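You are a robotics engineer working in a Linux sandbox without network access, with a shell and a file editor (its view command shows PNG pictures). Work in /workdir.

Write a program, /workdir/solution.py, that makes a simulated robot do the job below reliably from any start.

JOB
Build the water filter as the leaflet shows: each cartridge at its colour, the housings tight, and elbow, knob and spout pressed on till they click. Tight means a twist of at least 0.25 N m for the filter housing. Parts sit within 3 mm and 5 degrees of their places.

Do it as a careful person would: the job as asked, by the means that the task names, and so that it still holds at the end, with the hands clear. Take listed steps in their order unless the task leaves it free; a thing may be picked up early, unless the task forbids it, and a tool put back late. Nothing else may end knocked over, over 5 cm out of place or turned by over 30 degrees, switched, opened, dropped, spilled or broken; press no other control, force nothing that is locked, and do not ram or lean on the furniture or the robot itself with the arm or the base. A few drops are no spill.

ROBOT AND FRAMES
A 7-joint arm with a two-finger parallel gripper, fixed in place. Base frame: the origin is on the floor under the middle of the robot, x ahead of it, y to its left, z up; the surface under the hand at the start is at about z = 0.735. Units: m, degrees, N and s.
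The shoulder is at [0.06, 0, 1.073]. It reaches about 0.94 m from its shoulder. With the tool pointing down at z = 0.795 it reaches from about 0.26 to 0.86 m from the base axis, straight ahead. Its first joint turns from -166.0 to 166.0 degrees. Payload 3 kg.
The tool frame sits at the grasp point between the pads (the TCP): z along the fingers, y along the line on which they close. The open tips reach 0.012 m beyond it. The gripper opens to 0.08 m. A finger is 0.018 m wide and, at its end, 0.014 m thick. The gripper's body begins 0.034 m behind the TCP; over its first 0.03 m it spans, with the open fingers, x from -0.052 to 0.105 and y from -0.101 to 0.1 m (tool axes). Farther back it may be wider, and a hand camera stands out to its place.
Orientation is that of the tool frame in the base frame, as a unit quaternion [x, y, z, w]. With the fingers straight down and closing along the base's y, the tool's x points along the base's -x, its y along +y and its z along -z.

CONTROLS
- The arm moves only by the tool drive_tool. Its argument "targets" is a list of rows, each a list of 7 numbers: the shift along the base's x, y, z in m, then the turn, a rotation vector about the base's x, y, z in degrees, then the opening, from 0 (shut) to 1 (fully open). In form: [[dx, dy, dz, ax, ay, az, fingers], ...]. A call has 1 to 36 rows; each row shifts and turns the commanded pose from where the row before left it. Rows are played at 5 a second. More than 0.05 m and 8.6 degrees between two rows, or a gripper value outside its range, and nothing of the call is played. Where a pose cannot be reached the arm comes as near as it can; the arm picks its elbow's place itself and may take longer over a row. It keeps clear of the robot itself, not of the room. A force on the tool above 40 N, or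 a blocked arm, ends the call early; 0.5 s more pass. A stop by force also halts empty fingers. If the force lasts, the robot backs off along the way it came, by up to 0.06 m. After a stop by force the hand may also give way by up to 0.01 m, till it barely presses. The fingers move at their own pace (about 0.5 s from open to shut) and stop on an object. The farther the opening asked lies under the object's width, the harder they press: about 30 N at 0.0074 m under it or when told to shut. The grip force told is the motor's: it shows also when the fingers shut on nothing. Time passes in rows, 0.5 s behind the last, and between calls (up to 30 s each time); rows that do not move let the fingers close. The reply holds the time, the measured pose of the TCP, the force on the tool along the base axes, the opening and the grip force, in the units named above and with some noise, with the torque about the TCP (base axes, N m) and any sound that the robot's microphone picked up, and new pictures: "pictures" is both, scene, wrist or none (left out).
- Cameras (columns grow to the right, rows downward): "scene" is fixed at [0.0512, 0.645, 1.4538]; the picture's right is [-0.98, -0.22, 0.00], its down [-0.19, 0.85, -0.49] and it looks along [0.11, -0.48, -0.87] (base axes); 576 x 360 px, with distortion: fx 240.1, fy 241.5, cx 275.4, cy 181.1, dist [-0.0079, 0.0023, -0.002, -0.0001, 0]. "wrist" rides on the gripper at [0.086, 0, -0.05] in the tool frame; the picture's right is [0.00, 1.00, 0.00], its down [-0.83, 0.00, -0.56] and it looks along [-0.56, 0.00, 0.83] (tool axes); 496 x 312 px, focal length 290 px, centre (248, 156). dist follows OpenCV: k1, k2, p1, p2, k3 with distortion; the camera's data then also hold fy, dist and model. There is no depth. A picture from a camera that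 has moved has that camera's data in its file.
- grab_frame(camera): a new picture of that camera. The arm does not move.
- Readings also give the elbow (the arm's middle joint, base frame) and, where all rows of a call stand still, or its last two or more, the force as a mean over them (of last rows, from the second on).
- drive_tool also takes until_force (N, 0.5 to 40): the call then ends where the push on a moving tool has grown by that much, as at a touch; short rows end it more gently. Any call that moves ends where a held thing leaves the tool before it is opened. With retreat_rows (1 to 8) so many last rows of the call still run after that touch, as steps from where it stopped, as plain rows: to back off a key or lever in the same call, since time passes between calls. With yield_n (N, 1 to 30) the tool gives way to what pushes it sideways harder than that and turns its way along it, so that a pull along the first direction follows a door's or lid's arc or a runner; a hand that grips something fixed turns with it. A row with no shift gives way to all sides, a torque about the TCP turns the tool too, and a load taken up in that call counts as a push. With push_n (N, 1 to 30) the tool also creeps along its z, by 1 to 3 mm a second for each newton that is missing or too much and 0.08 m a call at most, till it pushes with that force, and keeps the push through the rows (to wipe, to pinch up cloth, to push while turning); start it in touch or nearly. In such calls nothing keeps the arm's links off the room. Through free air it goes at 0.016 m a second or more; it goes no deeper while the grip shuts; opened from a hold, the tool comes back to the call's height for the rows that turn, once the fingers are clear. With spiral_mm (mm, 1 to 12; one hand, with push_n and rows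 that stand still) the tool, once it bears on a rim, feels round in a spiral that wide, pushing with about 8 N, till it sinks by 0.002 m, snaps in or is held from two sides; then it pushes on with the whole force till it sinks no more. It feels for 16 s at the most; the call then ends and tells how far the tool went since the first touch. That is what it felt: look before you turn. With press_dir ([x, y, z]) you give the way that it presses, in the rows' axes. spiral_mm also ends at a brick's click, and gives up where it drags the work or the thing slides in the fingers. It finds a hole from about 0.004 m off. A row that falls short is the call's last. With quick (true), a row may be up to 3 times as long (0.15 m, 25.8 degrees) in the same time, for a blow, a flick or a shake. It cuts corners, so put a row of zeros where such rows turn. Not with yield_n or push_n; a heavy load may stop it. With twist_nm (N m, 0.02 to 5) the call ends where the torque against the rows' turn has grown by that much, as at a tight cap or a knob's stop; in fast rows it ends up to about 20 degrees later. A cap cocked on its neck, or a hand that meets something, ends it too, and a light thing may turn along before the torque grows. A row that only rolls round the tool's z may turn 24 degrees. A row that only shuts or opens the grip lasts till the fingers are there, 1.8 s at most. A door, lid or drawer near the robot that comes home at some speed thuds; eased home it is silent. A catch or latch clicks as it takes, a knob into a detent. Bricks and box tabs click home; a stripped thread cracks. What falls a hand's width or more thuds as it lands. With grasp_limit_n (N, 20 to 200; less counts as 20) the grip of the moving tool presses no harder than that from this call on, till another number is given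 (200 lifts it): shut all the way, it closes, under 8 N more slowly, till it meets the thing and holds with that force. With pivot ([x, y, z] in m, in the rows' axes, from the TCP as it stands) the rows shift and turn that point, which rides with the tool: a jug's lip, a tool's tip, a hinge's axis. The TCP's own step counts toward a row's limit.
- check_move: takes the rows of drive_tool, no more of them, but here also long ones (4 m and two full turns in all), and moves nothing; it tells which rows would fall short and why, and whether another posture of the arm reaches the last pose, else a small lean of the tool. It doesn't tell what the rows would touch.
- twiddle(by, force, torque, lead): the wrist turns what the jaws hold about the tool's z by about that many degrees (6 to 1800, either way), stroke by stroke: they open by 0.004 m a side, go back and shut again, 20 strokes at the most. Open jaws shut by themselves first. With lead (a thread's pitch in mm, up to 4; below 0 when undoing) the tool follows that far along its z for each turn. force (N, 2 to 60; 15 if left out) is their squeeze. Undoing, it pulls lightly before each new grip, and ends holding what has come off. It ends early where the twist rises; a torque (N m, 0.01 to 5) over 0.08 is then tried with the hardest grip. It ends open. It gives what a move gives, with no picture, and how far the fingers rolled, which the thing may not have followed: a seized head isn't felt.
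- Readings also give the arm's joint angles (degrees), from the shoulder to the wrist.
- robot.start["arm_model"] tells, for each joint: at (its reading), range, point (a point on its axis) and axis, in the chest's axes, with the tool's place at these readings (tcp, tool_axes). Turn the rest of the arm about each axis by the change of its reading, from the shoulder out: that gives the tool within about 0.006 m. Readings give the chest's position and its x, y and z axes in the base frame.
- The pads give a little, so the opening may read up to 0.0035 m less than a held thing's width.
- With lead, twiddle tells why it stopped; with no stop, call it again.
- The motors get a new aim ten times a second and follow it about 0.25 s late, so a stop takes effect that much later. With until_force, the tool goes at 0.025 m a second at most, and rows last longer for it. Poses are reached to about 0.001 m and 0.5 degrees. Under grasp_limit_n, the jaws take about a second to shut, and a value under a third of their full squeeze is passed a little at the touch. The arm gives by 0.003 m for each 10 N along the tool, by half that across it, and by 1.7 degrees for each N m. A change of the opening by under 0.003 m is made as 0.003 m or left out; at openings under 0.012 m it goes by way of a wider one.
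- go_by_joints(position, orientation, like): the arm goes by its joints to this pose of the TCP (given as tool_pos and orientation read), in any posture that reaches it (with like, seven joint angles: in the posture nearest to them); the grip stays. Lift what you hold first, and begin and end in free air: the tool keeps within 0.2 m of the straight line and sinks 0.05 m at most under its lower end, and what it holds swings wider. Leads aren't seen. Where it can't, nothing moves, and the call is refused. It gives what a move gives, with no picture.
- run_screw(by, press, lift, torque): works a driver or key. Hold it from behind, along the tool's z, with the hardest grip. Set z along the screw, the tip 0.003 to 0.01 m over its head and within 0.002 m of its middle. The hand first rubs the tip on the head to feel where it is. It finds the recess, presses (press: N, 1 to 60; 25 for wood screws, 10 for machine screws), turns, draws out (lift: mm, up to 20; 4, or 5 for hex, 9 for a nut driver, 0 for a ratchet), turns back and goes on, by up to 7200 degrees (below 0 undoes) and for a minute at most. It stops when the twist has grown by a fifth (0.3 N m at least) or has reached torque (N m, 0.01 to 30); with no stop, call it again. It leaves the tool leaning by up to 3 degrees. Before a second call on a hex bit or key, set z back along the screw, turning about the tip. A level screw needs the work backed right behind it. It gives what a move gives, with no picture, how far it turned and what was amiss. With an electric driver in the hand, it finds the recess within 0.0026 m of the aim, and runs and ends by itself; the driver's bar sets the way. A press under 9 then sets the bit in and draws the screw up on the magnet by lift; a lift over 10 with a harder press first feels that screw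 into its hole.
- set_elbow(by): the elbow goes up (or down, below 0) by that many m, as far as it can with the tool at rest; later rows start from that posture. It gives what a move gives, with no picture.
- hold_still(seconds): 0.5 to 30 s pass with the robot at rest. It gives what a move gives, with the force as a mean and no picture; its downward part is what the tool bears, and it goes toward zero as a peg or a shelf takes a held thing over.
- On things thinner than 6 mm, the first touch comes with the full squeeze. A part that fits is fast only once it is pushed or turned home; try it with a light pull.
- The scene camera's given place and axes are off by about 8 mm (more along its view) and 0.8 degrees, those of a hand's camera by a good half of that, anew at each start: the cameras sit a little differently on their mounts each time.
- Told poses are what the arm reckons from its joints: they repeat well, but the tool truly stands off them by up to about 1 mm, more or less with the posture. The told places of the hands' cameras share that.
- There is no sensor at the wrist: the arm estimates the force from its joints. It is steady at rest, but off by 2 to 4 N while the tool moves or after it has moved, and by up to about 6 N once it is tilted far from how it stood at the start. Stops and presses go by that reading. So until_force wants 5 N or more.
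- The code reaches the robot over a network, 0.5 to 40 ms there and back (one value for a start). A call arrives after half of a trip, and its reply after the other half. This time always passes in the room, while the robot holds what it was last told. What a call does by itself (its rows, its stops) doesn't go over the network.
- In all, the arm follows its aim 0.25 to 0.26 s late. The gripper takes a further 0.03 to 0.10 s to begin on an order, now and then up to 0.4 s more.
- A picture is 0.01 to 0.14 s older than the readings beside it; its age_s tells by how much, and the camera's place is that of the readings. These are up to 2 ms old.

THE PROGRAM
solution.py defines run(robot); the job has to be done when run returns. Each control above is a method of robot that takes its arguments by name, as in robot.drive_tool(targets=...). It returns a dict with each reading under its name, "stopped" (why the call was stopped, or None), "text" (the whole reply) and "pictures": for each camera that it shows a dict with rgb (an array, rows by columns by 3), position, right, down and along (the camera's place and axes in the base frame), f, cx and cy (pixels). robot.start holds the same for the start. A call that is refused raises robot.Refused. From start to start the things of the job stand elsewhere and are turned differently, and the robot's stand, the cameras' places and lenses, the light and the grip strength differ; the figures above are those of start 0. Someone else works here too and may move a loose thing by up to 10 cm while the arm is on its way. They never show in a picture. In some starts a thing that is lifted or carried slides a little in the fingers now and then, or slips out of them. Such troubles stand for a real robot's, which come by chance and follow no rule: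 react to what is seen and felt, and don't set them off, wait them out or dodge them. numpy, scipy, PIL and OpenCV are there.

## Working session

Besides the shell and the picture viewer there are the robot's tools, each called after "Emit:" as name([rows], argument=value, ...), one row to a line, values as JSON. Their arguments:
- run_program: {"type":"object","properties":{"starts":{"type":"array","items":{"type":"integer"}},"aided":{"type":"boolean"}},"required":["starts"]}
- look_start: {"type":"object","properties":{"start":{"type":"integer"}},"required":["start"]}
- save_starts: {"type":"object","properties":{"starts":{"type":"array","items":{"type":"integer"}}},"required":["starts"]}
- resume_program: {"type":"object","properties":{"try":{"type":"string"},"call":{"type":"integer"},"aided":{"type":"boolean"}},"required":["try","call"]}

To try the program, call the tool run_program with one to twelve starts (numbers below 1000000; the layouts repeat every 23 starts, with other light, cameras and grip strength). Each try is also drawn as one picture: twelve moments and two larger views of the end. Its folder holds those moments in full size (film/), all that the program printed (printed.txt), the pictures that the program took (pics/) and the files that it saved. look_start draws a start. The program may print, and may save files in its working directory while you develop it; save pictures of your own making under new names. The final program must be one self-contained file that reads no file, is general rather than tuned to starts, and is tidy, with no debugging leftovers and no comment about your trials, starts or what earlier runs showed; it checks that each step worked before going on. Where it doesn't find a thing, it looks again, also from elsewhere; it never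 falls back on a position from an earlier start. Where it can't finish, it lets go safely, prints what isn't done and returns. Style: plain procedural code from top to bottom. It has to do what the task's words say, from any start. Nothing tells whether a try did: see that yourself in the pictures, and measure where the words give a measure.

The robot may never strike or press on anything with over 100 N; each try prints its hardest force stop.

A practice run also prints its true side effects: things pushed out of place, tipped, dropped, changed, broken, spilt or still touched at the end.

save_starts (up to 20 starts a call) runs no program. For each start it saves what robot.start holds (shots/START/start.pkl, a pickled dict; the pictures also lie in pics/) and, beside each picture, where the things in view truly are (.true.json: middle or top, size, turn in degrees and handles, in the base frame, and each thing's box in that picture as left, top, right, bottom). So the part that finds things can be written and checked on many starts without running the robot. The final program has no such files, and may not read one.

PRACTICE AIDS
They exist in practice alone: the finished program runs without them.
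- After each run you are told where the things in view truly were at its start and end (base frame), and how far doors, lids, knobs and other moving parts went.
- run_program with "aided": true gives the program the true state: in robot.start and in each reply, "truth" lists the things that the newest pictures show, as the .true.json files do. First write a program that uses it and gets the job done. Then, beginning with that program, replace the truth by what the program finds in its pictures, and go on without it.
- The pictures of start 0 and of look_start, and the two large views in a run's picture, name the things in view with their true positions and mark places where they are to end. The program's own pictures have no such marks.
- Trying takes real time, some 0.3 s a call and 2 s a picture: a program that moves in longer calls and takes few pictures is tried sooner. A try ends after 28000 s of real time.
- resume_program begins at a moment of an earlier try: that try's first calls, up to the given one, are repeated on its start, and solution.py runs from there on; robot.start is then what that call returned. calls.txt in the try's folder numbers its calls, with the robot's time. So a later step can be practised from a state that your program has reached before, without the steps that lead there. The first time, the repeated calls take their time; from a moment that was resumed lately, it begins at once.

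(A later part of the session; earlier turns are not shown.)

```bash
cd /workdir && cut -c1-230 runs/047_start134/out.txt | grep -v 'still_there\|   lower\|base_seen' | head -70
```

```text
   likeliest spout 60 [0.34, 0.35, 0.05] at [816. 271. 789.] moved [ 0.06 -0.02 -0.04]
[847 p3] ('spout', 157, 24) at [816. 271. 789.] up0.17 err [0.02 0.76 1.58] yaw -0.1 tilt 80/80 w10 cost 31.9 tilt -80 h 164 yaw -180 stop [503.  65. 751.] up -0.06
   gripped 8.7 33.1
!! pick_up: not lifted spout 854 stopped in row 4: the held thing left the tool; the commanded pose is now the measured one
!! dropped spout 854
Slipped out of the fingers: spout
   likeliest base 60 [0.36, 0.36] at [721. 425. 764.] moved [-0.01  0.14 -0.82]
   likeliest spout 60 [0.18, 0.01, 0.03] at [848. 262. 801.] moved [ 31.66  -9.   -65.81]
   likeliest spout 60 [0.17, 0.12, 0.01] at [828. 282. 801.] moved [-19.63  20.09   0.23]
[875 p13] ('spout', 157, 24) at [828. 282. 801.] up0.39 err [ 1.31  2.19 -0.47] yaw 0.2 tilt 67/70 NO PLAN
!! push spout 875 [818.14 308.42 825.75] [768.14 308.42 825.75]
   likeliest base 60 [0.37, 0.37] at [721. 425. 764.] moved [-0.05  0.07  0.  ]
   likeliest spout 60 [0.13, 0.0, 0.02] at [739. 339. 762.] moved [-38.99  57.56 -39.72]
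   likeliest stand 130 [0.58, 0.72] at [946. 240. 764.] moved [-0.01 -0.09 -0.  ]
   likeliest spout 220 [0.13, 0.02, 0.03] at [764. 290. 799.] moved [-13.72   8.05  -2.05]
   likeliest spout 60 [0.19, 0.05, 0.03] at [826. 275. 796.] moved [ 61.76 -14.74  -3.13]
   likeliest spout 60 [0.27, 0.23, 0.02] at [819. 277. 800.] moved [-7.26  1.48  3.69]
[912 p28] ('spout', 157, 24) at [819. 277. 800.] up0.48 err [0.53 0.2  1.83] yaw -0.1 tilt 62/61 NO PLAN
!! push spout 912 [775.96 308.36 829.16] [730.96 230.41 829.16]
   likeliest base 60 [0.38, 0.38] at [721. 425. 764.] moved [ 0.   -0.03 -0.  ]
   likeliest spout 60 [0.31, 0.01, 0.01] at [806. 226. 758.] moved [ 32.35  26.99 -41.82]
   likeliest spout 60 [0.28, 0.28, 0.02] at [807. 226. 757.] moved [ 1.47  0.54 -0.13]
[937 p37] ('spout', 157, 24) at [807. 226. 757.] up-0.06 err [ 0.61 -0.09  0.17] yaw -24.6 tilt 93/93 w10 cost 23.1 tilt 70 h 109 yaw -180 stop [947. 240. 760.] up 1.00
   gripped 8.7 32.9
   measure_grip [0.54 0.54] gain 0.08 [-0.18 -0.23  1.13] [0.14 0.31 0.08] ERR [ 1.3  0.8 -1.5] tilt 0/0
   likeliest spout 60 [0.29, 0.12, 0.34] at [945. 231. 846.] moved [-2.05 -8.67  1.52]
[960 p43] ('spout', 157, 24) at [945. 231. 846.] up0.99 err [ 1.03  0.42 -0.17] yaw 0.4 tilt 6/6 w10 cost 9.9 tilt 45 h 120 yaw -120 stop [849. 331. 784.] up 1.00
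   gripped 9.5 32.9
   measure_grip [0.56 0.59] gain 0.16 [-2.01 -5.88 -1.92] [ 2.07 -1.25  1.79] ERR [-0.7  1.8 -1.1] tilt 3/3
!! base not seen spout 973
   likeliest base 60 [0.33, 0.03] at [700. 433. 764.] moved [-21.56   7.47   0.  ]
   measure_grip [0.53 0.62] gain 0.06 [ 0.14 -0.78 -0.55] [ 0.2  -0.23  0.45] ERR [ 0.3  2.1 -0.4] tilt 1/1
   measure_grip [0.49 0.5 ] gain 0.03 [ 0.58 -0.4  -0.05] [0.11 0.13 0.19] ERR [ 0.5  2.  -0.1] tilt 0/2
   measure_grip [0.47 0.5 ] gain 0.02 [0.1  0.48 0.28] [-0.18  0.07 -0.08] ERR [ 1.3  2.2 -0.5] tilt 0/1
   measure_grip [0.46 0.62] gain 0.04 [0.24 0.2  0.22] [-0.1   0.06  0.09] ERR [ 1.5  2.2 -0.5] tilt 0/1
   measure_grip [0.46 0.53] gain 0.05 [-0.33 -0.12 -0.16] [ 0.02 -0.16  0.14] ERR [ 0.6  2.  -0.8] tilt 0/1
   measure_grip [0.58 0.62] gain 0.1 [-1.63 -2.4  -1.55] [ 0.82 -0.92  0.79] ERR [-3.1  0.6 -0.8] tilt 2/1
   measure_grip [0.49 0.6 ] gain 0.03 [ 0.09 -0.49 -0.46] [ 0.15 -0.04  0.18] ERR [-2.7 -1.3 -2.1] tilt 0/3
   measure_grip [0.65 0.54] gain 0.12 [2.49 7.71 3.77] [-2.63  2.09 -2.56] ERR [ 0.9 -0.4 -3.2] tilt 4/5
   likeliest base 60 [0.37, 0.37] at [699. 432. 764.] moved [-0.21 -0.28  0.  ]
   likeliest spout 60 [0.25, 0.01, 0.03] at [843. 247. 809.] moved [ 20.89 -81.93 -69.2 ]
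   likeliest spout 60 [0.29, 0.29, 0.03] at [843. 246. 811.] moved [-0.37 -1.08  1.58]
[1072 p68] ('spout', 157, 24) at [843. 246. 811.] up0.29 err [ 2.3   0.36 -0.56] yaw -1.2 tilt 73/76 ROUGH w58 cost 9.0 tilt -43 h 92 yaw -97 stop [403. 164. 775.] up 0.29
   likeliest base 60 [0.38, 0.38] at [700. 432. 764.] moved [0.05 0.04 0.  ]
   likeliest spout 60 [0.21, 0.37, 0.03] at [841. 245. 814.] moved [-1.35 -1.59  2.71]
[1088 p75] ('spout', 157, 24) at [841. 245. 814.] up0.24 err [0.57 0.3  1.69] yaw 0.1 tilt 76/76 ROUGH w62 cost 8.7 tilt 46 h 84 yaw 84 stop [519. 166. 782.] up 0.24
   gripped 9.2 32.9
!! pick_up: bad grip spout 1094 9.2
   likeliest base 60 [0.35, 0.35] at [699. 432. 764.] moved [-0.08  0.08  0.  ]
   likeliest spout 60 [0.3, 0.03, 0.02] at [831. 243. 758.] moved [-10.28  -1.89 -55.56]
   likeliest spout 60 [0.29, 0.31, 0.03] at [831. 243. 757.] moved [-0.26 -0.11 -0.86]
[1115 p85] ('spout', 157, 24) at [831. 243. 757.] up-0.06 err [ 0.47  0.24 -0.03] yaw 23.8 tilt 93/93 w10 cost 19.1 tilt -50 h 88 yaw -180 stop [946. 242. 760.] up 1.00
   likeliest spout 60 [0.29, 0.27, 0.03] at [831. 243. 756.] moved [-0.18  0.56 -0.81]
[1125 p89] ('spout', 157, 24) at [831. 243. 756.] up-0.06 err [0.3  0.77 0.42] yaw -11.7 tilt 93/93 w10 cost 19.0 tilt -50 h 88 yaw -180 stop [945. 242. 760.] up 1.00
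   gripped 9.0 33.2
   measure_grip [0.73 0.76] gain 0.03 [-0.38  0.28  0.43] [-0.11 -0.39  0.13] ERR [0.4 0.1 0.4] tilt 0/0
   likeliest spout 60 [0.25, 0.22, 0.32] at [941. 246. 845.] moved [-4.7   4.31 -1.07]
[1149 p95] ('spout', 157, 24) at [941. 246. 845.] up1.00 err [ 0.3   0.12 -1.43] yaw -1.6 tilt 5/4 w10 cost 8.9 tilt 45 h 120 yaw -30 stop [822. 332. 784.] up 1.00
   gripped 9.5 33.1
   measure_grip [0.6  0.58] gain 0.07 [-7.42  5.46 -7.08] [-2.01 -4.66 -1.49] ERR [ 1.3 -3.6 -4.1] tilt 5/4
   likeliest spout 60 [0.11, 0.01, 0.03] at [698. 295. 783.] moved [-124.96  -36.28  -95.3 ]
   likeliest stand 130 [0.62, 0.75] at [944. 235. 764.] moved [-1.08 -6.37  0.  ]
   likeliest spout 220 [0.25, 0.01, 0.04] at [713. 302. 782.] moved [-110.12  -28.71  -97.12]
   likeliest spout 60 [0.29, 0.25, 0.02] at [712. 302. 782.] moved [-0.1  -0.24  0.11]
[1185 p107] ('spout', 157, 24) at [712. 302. 782.] up-0.24 err [-0.01  0.63  1.21] yaw 1.5 tilt 104/104 w10 cost 27.6 tilt -70 h 58 yaw -180 stop [270. 336. 751.] up -0.06
   gripped 9.0 33.0
   measure_grip [0.86 0.9 ] gain 0.03 [-0.62  0.04  0.87] [-0.01 -0.52  0.  ] ERR [0.  0.1 0.1] tilt 93/93
   likeliest spout 60 [0.36, 0.29, 0.0] at [312. 410. 745.] moved [-0.93  0.65  0.02]
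[1207 p113] ('spout', 157, 24) at [312. 410. 745.] up-0.07 err [-1.08  0.14  1.  ] yaw -6.4 tilt 94/93 w10 cost 17.8 tilt -50 h 88 yaw -180 stop [945. 235. 760.] up 1.00
   likeliest base 60 [0.33, 0.33] at [699. 432. 764.] moved [-0.06 -0.07  0.01]
```

View /workdir/runs/047_start134/film.png

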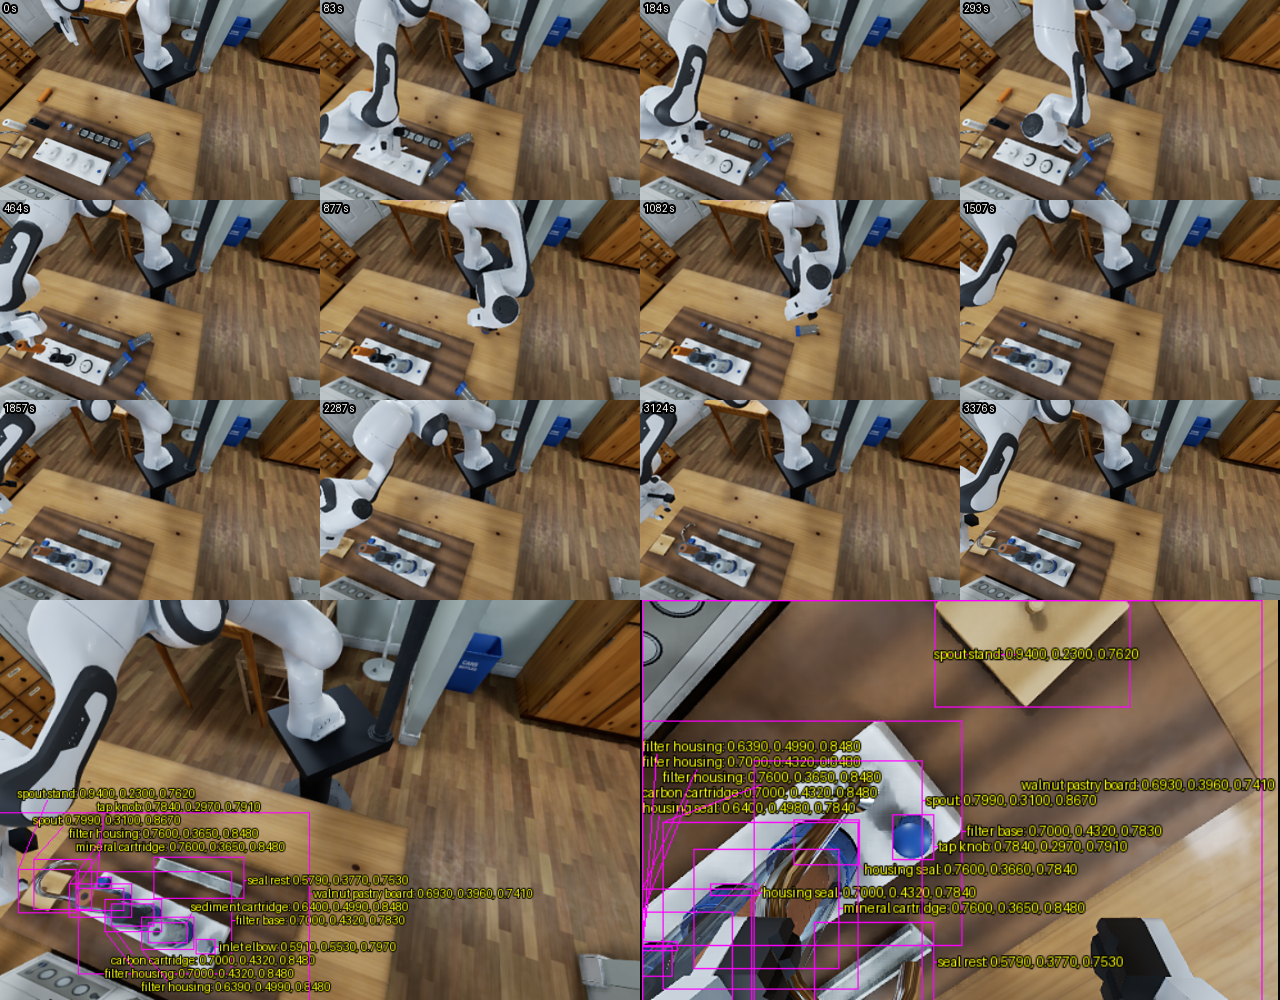

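```bash
cd /workdir && cut -c1-230 runs/047_start134/out.txt | grep -v 'still_there\|   lower\|base_seen' | tail -n +71; awk '$1>=937 && $1<=985' runs/047_start134/trace.txt | cut -c1-220
```

```text
   likeliest spout 60 [0.33, 0.31, 0.0] at [313. 409. 745.] moved [ 1.21 -0.49  0.23]
[1222 p120] ('spout', 157, 24) at [313. 409. 745.] up-0.06 err [0.39 0.04 0.14] yaw 23.9 tilt 93/93 w10 cost 18.1 tilt -50 h 88 yaw -180 stop [945. 235. 760.] up 1.00
   gripped 9.0 33.1
   measure_grip [0.66 0.71] gain 0.02 [ 0.14 -0.19  0.88] [ 0.06  0.01 -0.04] ERR [-0.9 -0.2  1.8] tilt 0/1
   measure_grip [0.82 0.77] gain 0.19 [ 1.55  0.39 -0.9 ] [-0.13  1.13  0.1 ] ERR [-0.6 -0.4  1.5] tilt 1/1
   likeliest spout 60 [0.33, 0.14, 0.34] at [940. 243. 846.] moved [-4.07  8.54 -1.47]
[1252 p127] ('spout', 157, 24) at [940. 243. 846.] up0.99 err [ 0.7   0.81 -1.04] yaw 0.4 tilt 7/7 w10 cost 9.6 tilt 45 h 120 yaw -30 stop [822. 331. 784.] up 1.00
   gripped 9.5 32.6
   measure_grip [0.74 0.47] gain 0.06 [-8.75  7.99 -9.89] [-2.72 -6.34 -2.63] ERR [ 2.1 -6.9 -3.3] tilt 7/4
   likeliest spout 60 [0.29, 0.02, 0.03] at [828. 260. 780.] moved [  6.63 -71.09 -98.7 ]
   likeliest spout 60 [0.27, 0.24, 0.03] at [828. 260. 780.] moved [-0.28  0.34 -0.18]
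[1282 p136] ('spout', 157, 24) at [828. 260. 780.] up-0.29 err [-0.14  0.1   1.06] yaw -13.6 tilt 107/108 w10 cost 31.1 tilt -80 h 132 yaw 0 stop [492. 107. 751.] up -0.06
   gripped 9.0 32.4
   measure_grip [0.1  0.35] gain 0.37 [-5.48 -1.21 20.96] [ 0.   -0.22  0.01] ERR [-4.1 -1.4 -1.6] tilt 93/87
   likeliest spout 60 [0.32, 0.04, 0.02] at [584. 110. 746.] moved [ 6.9   2.92 21.7 ]
[1305 p142] ('spout', 157, 24) at [584. 110. 746.] up-0.06 err [ 0.45 -0.32  1.14] yaw -24.1 tilt 93/93 w10 cost 20.1 tilt -60 h 111 yaw 0 stop [944. 229. 760.] up 1.00
   gripped 8.7 32.6
   measure_grip [0.77 0.74] gain 0.08 [-0.31  0.21  0.7 ] [-0.07 -0.18  0.06] ERR [-0.7  0.8  0.7] tilt 0/0
   measure_grip [0.84 0.89] gain 0.05 [-0.08 -0.5   0.29] [ 0.1  -0.   -0.17] ERR [-0.1  0.8  0.8] tilt 0/1
   likeliest spout 60 [0.33, 0.14, 0.35] at [941. 222. 845.] moved [-1.44 -7.58 -1.94]
[1334 p149] ('spout', 157, 24) at [941. 222. 845.] up1.00 err [ 2.05  1.5  -1.35] yaw 0.7 tilt 5/6 w10 cost 10.9 tilt 45 h 120 yaw -120 stop [943. 229. 760.] up 1.00
   gripped 9.5 33.3
   measure_grip [0.63 0.56] gain 0.09 [-0.07 -3.78 -0.84] [ 1.33 -0.34  1.07] ERR [ 2.1  0.1 -0.9] tilt 2/2
   measure_grip [0.62 0.59] gain 0.12 [0.19 0.23 0.15] [-0.06  0.14 -0.19] ERR [ 2.4  0.7 -1. ] tilt 0/1
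   measure_grip [0.6  0.59] gain 0.09 [0.56 0.42 0.15] [-0.16  0.25 -0.16] ERR [ 2.6  0.7 -1.4] tilt 1/2
   likeliest spout 60 [0.2, 0.45, 0.32] at [938. 231. 847.] moved [-1.85 -0.68  2.59]
[1375 p157] ('spout', 157, 24) at [938. 231. 847.] up1.00 err [0.29 0.67 0.45] yaw -0.4 tilt 1/2 w10 cost 1.7 tilt -25 h 162 yaw 90 direct
   gripped 9.5 32.7
   measure_grip [0.85 0.84] gain 0.0 [-0.4   0.14 -0.01] [-0.02 -0.14  0.04] ERR [1.4 0.7 0.3] tilt 0/0
   stub 0.75 [0.16 0.14 0.  ]
   [call 1389 heard snap]
   inspect [0.69 0.64 0.69] 0.15 [ 0.05  0.04 -3.31] [-0.5   0.34  0.17]
The water filter is built.
937 1r d[0. 0. 0.] a[0. 0. 0.] o80 {'pictures': 'wrist'} -> p[821.6 222.2 926.7] q[   1   50   25   71  -33   53 -134] f[-1.0, 2.0, -0.1] w80.1 g0.0  
938 1r d[0. 0. 0.] a[0. 0. 0.] o32  -> p[821.6 222.2 926.7] q[   1   50   25   71  -33   53 -134] f[-1.3, 2.0, 0.0] w31.6 g0.0  
939 29r d[ -38.1   -3.  -118.4] a[  54.8   -4.8 -136.3] o32  -> p[782.9 220.1 809. ] q[15 49  2 93 -5 14 -1] f[-3.0, 0.9, 1.6] w31.6 g0.1  
940 1r d[0. 0. 0.] a[0. 0. 0.] o32 {'pictures': 'wrist'} -> p[782.6 219.9 808.7] q[15 49  2 93 -5 14 -1] f[-3.0, 0.8, 1.8] w31.6 g0.2  
941 11r d[  1.   -2.2 -41.6] a[-0.   0.1  0.1] o32 {'until_force': 7.0} -> p[783.2 217.7 766.9] q[15 54  1 91 -5 12 -1] f[-1.6, 1.1, 2.0] w31.6 g0.0  
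942 1r d[0. 0. 0.] a[0. 0. 0.] o11  -> p[783.2 217.8 767. ] q[15 54  1 91 -5 12 -1] f[-1.5, 1.0, 1.9] w10.6 g0.1  
943 1r d[0. 0. 0.] a[0. 0. 0.] o0  -> p[783.2 217.8 766.8] q[15 54  1 91 -5 11 -1] f[-1.8, 1.1, 1.9] w8.7 g32.9  
944 4r d[ 0.  0. 32.] a[0. 0. 0.] o0 {'until_force': 9} -> p[783.1 217.5 798.8] q[15 50  2 93 -5 14 -1] f[-2.1, 0.1, -1.0] w8.7 g32.6  
945 28r d[152.7  24.4 115.9] a[-120.7  -37.2   92. ] o0  -> p[936.6 241.8 914.8] q[ 30  73 -33  47 -64  16 -75] f[-3.5, 2.9, 2.8] w8.7 g33.1  
946 1r d[0. 0. 0.] a[0. 0. 0.] o0 {'pictures': 'wrist'} -> p[936.5 241.9 914.9] q[ 30  73 -33  48 -64  16 -75] f[-3.6, 3.0, 2.9] w8.7 g33.0  
947 2r d[-0.3  0.2 -9.9] a[-0.1  0.   0. ] o0 {'until_force': 7.0} -> p[935.6 242.6 905.4] q[ 30  74 -34  47 -64  16 -74] f[-3.0, 2.8, 1.6] w8.7 g33.4  
948 1r d[0. 0. 0.] a[0. 0. 0.] o0 {'pictures': 'wrist'} -> p[935.7 242.4 905.6] q[ 30  74 -34  47 -64  16 -74] f[-3.0, 2.7, 1.6] w8.7 g33.0  
949 1r d[-0.2 -0.1  0.4] a[-0.1  0.3 -0.1] o0 {'until_force': 7.0} -> p[935.7 242.4 905.4] q[ 30  74 -33  47 -64  16 -75] f[-2.5, 3.3, 1.5] w8.7 g33.3  
950 30r d[  0.   -0.1 -59.9] a[ 0.1  0.1 -0. ] o0 {'until_force': 7.0} -> p[935.8 242.6 870.4] q[ 29  80 -33  41 -64  17 -74] f[-2.1, 1.8, 3.2] w8.7 g33.5 stopped in row 22: the force on the tool changed by as much as wa
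951 1r d[0. 0. 0.] a[0. 0. 0.] o32  -> p[935.7 242.6 870.3] q[ 29  80 -33  41 -64  17 -74] f[-2.1, 1.8, 2.4] w31.9 g0.2  
952 6r d[-41.2   9.3  15.6] a[0. 0. 0.] o32  -> p[896.6 245.7 884. ] q[ 42  71 -44  62 -75  13 -55] f[4.1, -1.4, -3.5] w31.9 g0.1  
953 7r d[ 0.3  1.3 76.5] a[0. 0. 0.] o32  -> p[894.  252.5 962.2] q[ 41  60 -40  68 -72  13 -65] f[-3.3, 3.1, 1.7] w31.9 g0.1  
954 0r d[0. 0. 0.] a[0. 0. 0.] o0 {'by': 0.3} -> p[894.1 252.6 962.3] q[ 31  56 -21  66 -89  22 -62] f[-2.2, 3.9, 1.5] w31.9 g0.0  
955 28r d[-42.8 -68.1  12.7] a[113.9  44.8 -89.1] o32  -> p[851.9 184.3 974.8] q[  2  46  15  72  -6  44 -16] f[1.2, 1.0, 0.4] w31.9 g0.2  
956 1r d[0. 0. 0.] a[0. 0. 0.] o32 {'pictures': 'wrist'} -> p[851.9 184.4 975. ] q[  2  46  15  72  -6  44 -16] f[1.3, 1.0, 0.3] w31.9 g0.0  
957 9r d[-11.8  84.1   0.1] a[ -1.1  -0.1 -44.9] o32  -> p[840.  268.5 974.1] q[ 23  50  -3  62 -12  52  42] f[-1.0, 1.2, 0.2] w31.9 g0.3  
958 1r d[0. 0. 0.] a[0. 0. 0.] o32 {'pictures': 'wrist'} -> p[839.7 268.4 975.3] q[ 23  50  -3  62 -12  52  42] f[-1.9, 1.0, 0.0] w31.9 g0.1  
959 35r d[ 64.  -28.6  35.9] a[-83.2  -6.  174.7] o32  -> p[ 902.6  240.1 1010.1] q[   4   56   23   55  -40   42 -145] f[-3.1, 2.1, 2.1] w31.9 g0.1  
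960 1r d[0. 0. 0.] a[0. 0. 0.] o32 {'pictures': 'wrist'} -> p[ 902.7  239.9 1010.1] q[   4   56   23   55  -40   42 -145] f[-2.9, 1.6, 1.9] w31.9 g0.1  
961 1r d[0. 0. 0.] a[0. 0. 0.] o32  -> p[ 902.7  239.9 1010.2] q[   4   56   23   55  -40   42 -145] f[-2.8, 1.7, 1.9] w31.9 g0.0  
962 36r d[ 18.3 -54.6   0. ] a[ 133.9   41.3 -160.3] o32  -> p[ 921.   185.7 1010.5] q[ 3 54 14 59 14 33 24] f[-2.3, 0.7, 2.8] w31.9 g0.0  
963 21r d[  8.4 -29.8 -48.2] a[ 69.   52.  -74.8] o32  -> p[930.  156.1 962.2] q[  2  60  10  56  45  35 109] f[-3.0, -0.4, 3.3] w31.9 g0.0  
964 1r d[0. 0. 0.] a[0. 0. 0.] o32 {'pictures': 'wrist'} -> p[930.  156.4 962.3] q[  2  59  10  56  45  35 110] f[-2.5, -0.1, 3.3] w31.9 g0.1  
965 22r d[ -4.1   3.4 -87.5] a[-0.1  0.2  0. ] o32 {'until_force': 7.0} -> p[925.4 160.6 874.1] q[  2  68  12  53  47  30 104] f[-2.5, 0.4, 2.7] w31.9 g0.1  
966 1r d[0. 0. 0.] a[0. 0. 0.] o11  -> p[925.4 160.5 873.9] q[  2  68  12  53  47  30 104] f[-2.4, 0.1, 2.8] w10.9 g0.1  
967 1r d[0. 0. 0.] a[0. 0. 0.] o0  -> p[925.4 160.6 873.8] q[  2  68  12  53  47  30 104] f[-2.2, 0.0, 2.8] w9.5 g32.9  
968 4r d[-0.4 -3.2 31.8] a[0. 0. 0.] o0 {'until_force': 9} -> p[925.  157.1 906.4] q[  2  64  11  56  46  32 105] f[-1.6, 0.3, 0.6] w9.5 g32.6  
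969 36r d[-69.8  75.   30. ] a[-121.4 -100.4  135. ] o0  -> p[855.3 232.3 936.3] q[ -8  52  29  86 -15   6 -50] f[-1.2, -1.2, 1.0] w9.5 g33.2  
970 24r d[-50.   43.1  12.5] a[-90.7 -48.5  93.6] o0  -> p[805.4 275.5 949. ] q[  -8   46   28   90  -68    8 -132] f[-2.2, -0.1, 2.2] w9.5 g33.3  
971 1r d[0. 0. 0.] a[0. 0. 0.] o0 {'pictures': 'wrist'} -> p[805.5 275.4 949. ] q[  -8   46   28   90  -68    8 -132] f[-2.0, 0.0, 1.8] w9.5 g32.6  
972 3r d[  0.   -0.4 -10.1] a[-0.2 -0.1 -0. ] o0 {'until_force': 7.0} -> p[805.1 275.  938.1] q[  -6   47   26   89  -70    7 -130] f[-2.3, 1.6, 1.5] w9.5 g32.8  
973 1r d[0. 0. 0.] a[0. 0. 0.] o0 {'pictures': 'wrist'} -> p[805.  275.2 938.4] q[  -6   47   26   89  -70    7 -130] f[-2.3, 1.4, 1.6] w9.5 g33.4  
974 34r d[-162.8   63.5   31.8] a[  44.    67.9 -135.3] o0  -> p[642.8 338.9 971. ] q[  6  27  28 101 -14  50 -10] f[-0.3, 0.8, -0.8] w9.5 g33.5  
975 1r d[0. 0. 0.] a[0. 0. 0.] o0 {'pictures': 'wrist'} -> p[642.9 338.8 970.9] q[  6  27  28 101 -14  50 -10] f[-0.3, 0.7, -0.9] w9.5 g32.7  
976 12r d[-35.9 111.2  -0.5] a[ -0.6  -0.3 -60.3] o0  -> p[607.6 449.9 970. ] q[ 26  33  18  89 -17  57  62] f[-1.2, 0.9, -0.5] w9.5 g33.1  
977 1r d[0. 0. 0.] a[0. 0. 0.] o0 {'pictures': 'wrist'} -> p[607.6 449.9 969.6] q[ 26  33  18  89 -17  57  62] f[-0.8, 0.8, -0.1] w9.5 g32.8  
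978 24r d[ 124.  -237.7   -4.4] a[ 20.2 -10.1 103.2] o0  -> p[731.  211.9 965.3] q[-17  37  37  92  -1  52 -78] f[-1.8, -0.7, 0.9] w9.5 g33.1  
979 1r d[0. 0. 0.] a[0. 0. 0.] o0 {'pictures': 'wrist'} -> p[731.  211.8 965.4] q[-17  37  37  92  -1  52 -78] f[-1.8, -0.8, 0.7] w9.5 g33.2  
980 17r d[144.9  24.5 -40. ] a[-63.4 -40.3  47.6] o0  -> p[875.8 236.9 925.8] q[ 17  56   6  63 -61  44 -95] f[-3.6, 2.7, -0.6] w9.5 g32.7  
981 1r d[0. 0. 0.] a[0. 0. 0.] o0 {'pictures': 'wrist'} -> p[875.6 236.7 925.9] q[ 17  56   6  63 -61  44 -95] f[-3.3, 2.8, -0.5] w9.5 g32.7  
982 3r d[  0.1  -0.3 -10.3] a[0.1 0.1 0.2] o0 {'until_force': 7.0} -> p[875.6 236.4 915.1] q[ 17  57   5  63 -62  43 -94] f[-2.6, 4.7, 0.6] w9.5 g32.9  
983 1r d[0. 0. 0.] a[0. 0. 0.] o0 {'pictures': 'wrist'} -> p[875.6 236.3 915.1] q[ 17  57   5  63 -62  44 -94] f[-2.6, 4.6, 0.6] w9.5 g32.7  
984 1r d[ 0.1  0.1 -0.3] a[-0.5  0.   0. ] o0 {'until_force': 7.0} -> p[875.6 236.2 914.7] q[ 17  57   5  63 -62  44 -94] f[-3.1, 5.1, 0.2] w9.5 g33.0  
985 30r d[  0.1   0.1 -59.9] a[ 0.1  0.1 -0.1] o0 {'until_force': 7.0} -> p[875.8 237.  896.2] q[ 18  59   4  62 -63  43 -93] f[-2.4, 3.2, 2.5] w9.5 g33.1 stopped in row 13: the force on the tool changed by as much as wa
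```

```bash
cd /workdir && cat src/40_motion.py
```

```text
# ---------------------------------------------------------------------------- moving


def tool_pose(job):
    pose = shift(*(1000 * np.array(job['reply']['tool_pos'])))
    pose[:3, :3] = Rotation.from_quat(job['reply']['orientation']).as_matrix()
    return pose


def separation(poses, pose):
    """How far poses lie from another, with a degree counting as two millimetres."""
    turns = Rotation.from_matrix(poses[..., :3, :3] @ pose[:3, :3].T).magnitude()
    return np.hypot(np.linalg.norm(poses[..., :3, 3] - pose[:3, 3], axis=-1), 2 * np.degrees(turns))


def follow_aim(job, steps):
    """Keeps count of the commanded pose, from which the next rows will start."""
    aims, stopped, tool = job['aim'][None], job['reply']['stopped'], tool_pose(job)
    for move, rotation in steps:
        shares = np.linspace(0.05, 1, 20)[:, None]
        row = turn(*(shares * rotation).T) @ aims[-1]
        row[:, :3, 3] = aims[-1, :3, 3] + shares * move
        aims = np.vstack([aims, row])
    job['aim'] = aims[np.argmin(separation(aims, tool)) if stopped else -1]
    if separation(job['aim'], tool) > 5 or 'measured' in (stopped or ''):
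        job['aim'] = tool


def drive(job, steps, **options):
    """Plays steps of (shift, turn) with the present opening; tells why the arm stopped early, if it did."""
    for batch in [steps[first:first + 36] for first in range(0, len(steps), 36)]:
        rows = [[*map(float, move / 1000), *map(float, rotation), job['opening'] / 80] for move, rotation in batch]
        job['reply'] = job['robot'].drive_tool(targets=rows, **options)
        job['sounds'] += str(job['reply'].get('heard') or '')
        follow_aim(job, batch)
        if job['held']:
            job['held']['pose'] = tool_pose(job) @ job['grip']
        if job['reply']['stopped']:
            break
    return job['reply']['stopped']


def pause(job, rows=1, **options):
    return drive(job, [(np.zeros(3), np.zeros(3))] * rows, **options)


def set_opening(job, opening):
    """Moves the fingers and tells how far apart they have come to rest."""
    job['opening'] = float(np.clip(opening, 0, 80))
    pause(job)
    return 1000 * job['reply']['gripper_width']


def shut(job):
    """Shuts the fingers, once more if a jolt halts them, and tells how far apart they have come to rest."""
    for _ in range(3):
        width = set_opening(job, 0)
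        if not job['reply']['stopped']:
            break
    return width


def trust_readings(job, share):
    """In free air, draws the count of the commanded pose a share of the way to the measured one."""
    move, rotation = step_between(job['aim'], tool_pose(job))
    place = job['aim'][:3, 3] + share * move
    job['aim'] = turn(*share * rotation) @ job['aim']
    job['aim'][:3, 3] = place


def move_straight(job, goal, pace=30.0, **options):
    move, rotation = step_between(job['aim'], goal)
    count = int(max(np.ceil(np.linalg.norm(move) / pace), np.ceil(np.linalg.norm(rotation) / 7), 1))
    stopped = drive(job, [(move / count, rotation / count)] * count, **options)
    trust_readings(job, 0 if stopped else 0.4)
    return stopped


def rise(job, height, **options):
    return move_straight(job, shift(z=height) @ job['aim'], 12, **options)


def polar_lengths(corners):
    """Lengths of the legs between rows of polar values, with turns counted as lengths too."""
    return np.abs(np.diff(corners, axis=0) / [np.degrees(1 / corners[:, 1].max()), 1, 1, 0.3, 0.25, 0.25]).max(1)


def route(job, goal):
    """Tool poses that lead to a goal over everything in between, with a held part kept low; or None."""
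    solids, points = obstacles(job), hand_points(job)
    ends = np.array([polar(job['aim']), polar(goal)])
    line = np.linspace(*ends, int(polar_lengths(ends * [1, 1, 0, 1, 1, 1])[0] / 12) + 2)
    line[1:-1, 2] = ends[:, 2].min() if job['held'] else ends[:, 2].max()
    plan, spare = carry(from_polar(line), points[::7])[..., :2], clearance(from_polar(ends), solids, points) - 2
    wanted = np.minimum(*[spare[end] + 0.3 * np.linalg.norm(plan - plan[end], axis=2).max(1) for end in (0, -1)])
    for _ in range(24):
        tight = clearance(drawn_in(line), solids, points) < np.minimum(wanted, 22)
        if not tight[1:-1].any():
            break
        line[1:-1, 2] += 15 * tight[1:-1] * (line[1:-1, 2] < 1180)
        line[:, 2] = np.minimum(np.maximum.accumulate(line[:, 2]), np.maximum.accumulate(line[::-1, 2])[::-1])
    line[:, 2] = maximum_filter1d(line[:, 2], 3)
    corners = np.vstack([ends[0], line, ends[1]])
    marks = np.r_[0, np.cumsum(polar_lengths(corners) + 1e-6)]
    samples = np.linspace(0, marks[-1], int(marks[-1] / 5) + 2)
    path = drawn_in(np.stack([np.interp(samples, marks, column) for column in corners.T], 1))
    path[[0, -1]] = job['aim'], goal
    return path if clearance(path, solids, points).min() >= min(*spare, 3) else None


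def steps_along(path, pace):
    """Cuts a path into rows that start and end gently."""
    moves = np.linalg.norm(np.diff(path[:, :3, 3], axis=0), axis=1)
    turns = Rotation.from_matrix(path[1:, :3, :3] @ path[:-1, :3, :3].transpose(0, 2, 1)).magnitude()
    marks = np.r_[0, np.cumsum(np.maximum(moves / pace, np.degrees(turns) / 6) + 1e-9)]
    sizes = np.r_[0.5, np.ones(int(marks[-1])), 0.5]
    picks = np.searchsorted(marks, np.cumsum(sizes)[:-1] / sizes.sum() * marks[-1])
    poses = path[np.r_[0, picks, len(path) - 1]]
    return [step_between(a, b) for a, b in zip(poses, poses[1:])]


def hand_points(job):
    """Points, in the tool's frame, on the hand and on what it holds."""
    points = [BODY_POINTS, finger_points(1000 * job['reply']['gripper_width'])]
    if job['held']:
        points.append(carry(job['grip'], points_on(job['held']['kind'])))
    return np.vstack(points)


def lost_hold(job):
    """Whether the part that was held has left the fingers."""
    return bool(job['held']) and 1000 * job['reply']['gripper_width'] < 0.35 * job['gripped']


def travel(job, goal):
    """Takes the tool and what it holds to a pose in free air; tells whether it got there."""
    for _ in range(3):
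        path = route(job, goal)
        if path is None:
            print('!! travel: no route', SPY.n)  # DEBUG
            return False
        stopped = drive(job, steps_along(path, 24 if job['held'] else 38))
        if lost_hold(job):
            return False
        if 'force' in (stopped or ''):
            print('!! travel: bumped', SPY.n, stopped[:70])  # DEBUG
            rise(job, 25, until_force=15)
            return False
        arrived = separation(tool_pose(job), goal) < 3
        trust_readings(job, 0.75 if arrived else 1)
        if arrived and not stopped:
            return True
    return separation(tool_pose(job), goal) < 5


def straighten_arm(job):
    """Brings the elbow back over the shoulder; left alone, it wanders sideways till a joint runs out of travel."""
    if posture(job['aim'])['elbow'][2] - 1000 * job['reply']['elbow'][2] > 15:
        job['reply'] = job['robot'].set_elbow(by=0.3)
    bearing = float(np.clip(polar(job['aim'])[0], -50, 50))
    high = from_polar([bearing, 440, 1150, 0, 0, 0])
    if abs(job['reply']['joint angles'][2]) > 50 and not job['held'] and travel(job, high):
        print('   straighten', SPY.n, job['reply']['joint angles'])  # DEBUG
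        with suppress(job['robot'].Refused):
            job['reply'] = job['robot'].go_by_joints(
                position=list(high[:3, 3] / 1000), orientation=list(Rotation.from_matrix(high[:3, :3]).as_quat()),
                like=[bearing, -20, 0, 128, 0, 72, 0])
            job['aim'] = tool_pose(job)
```

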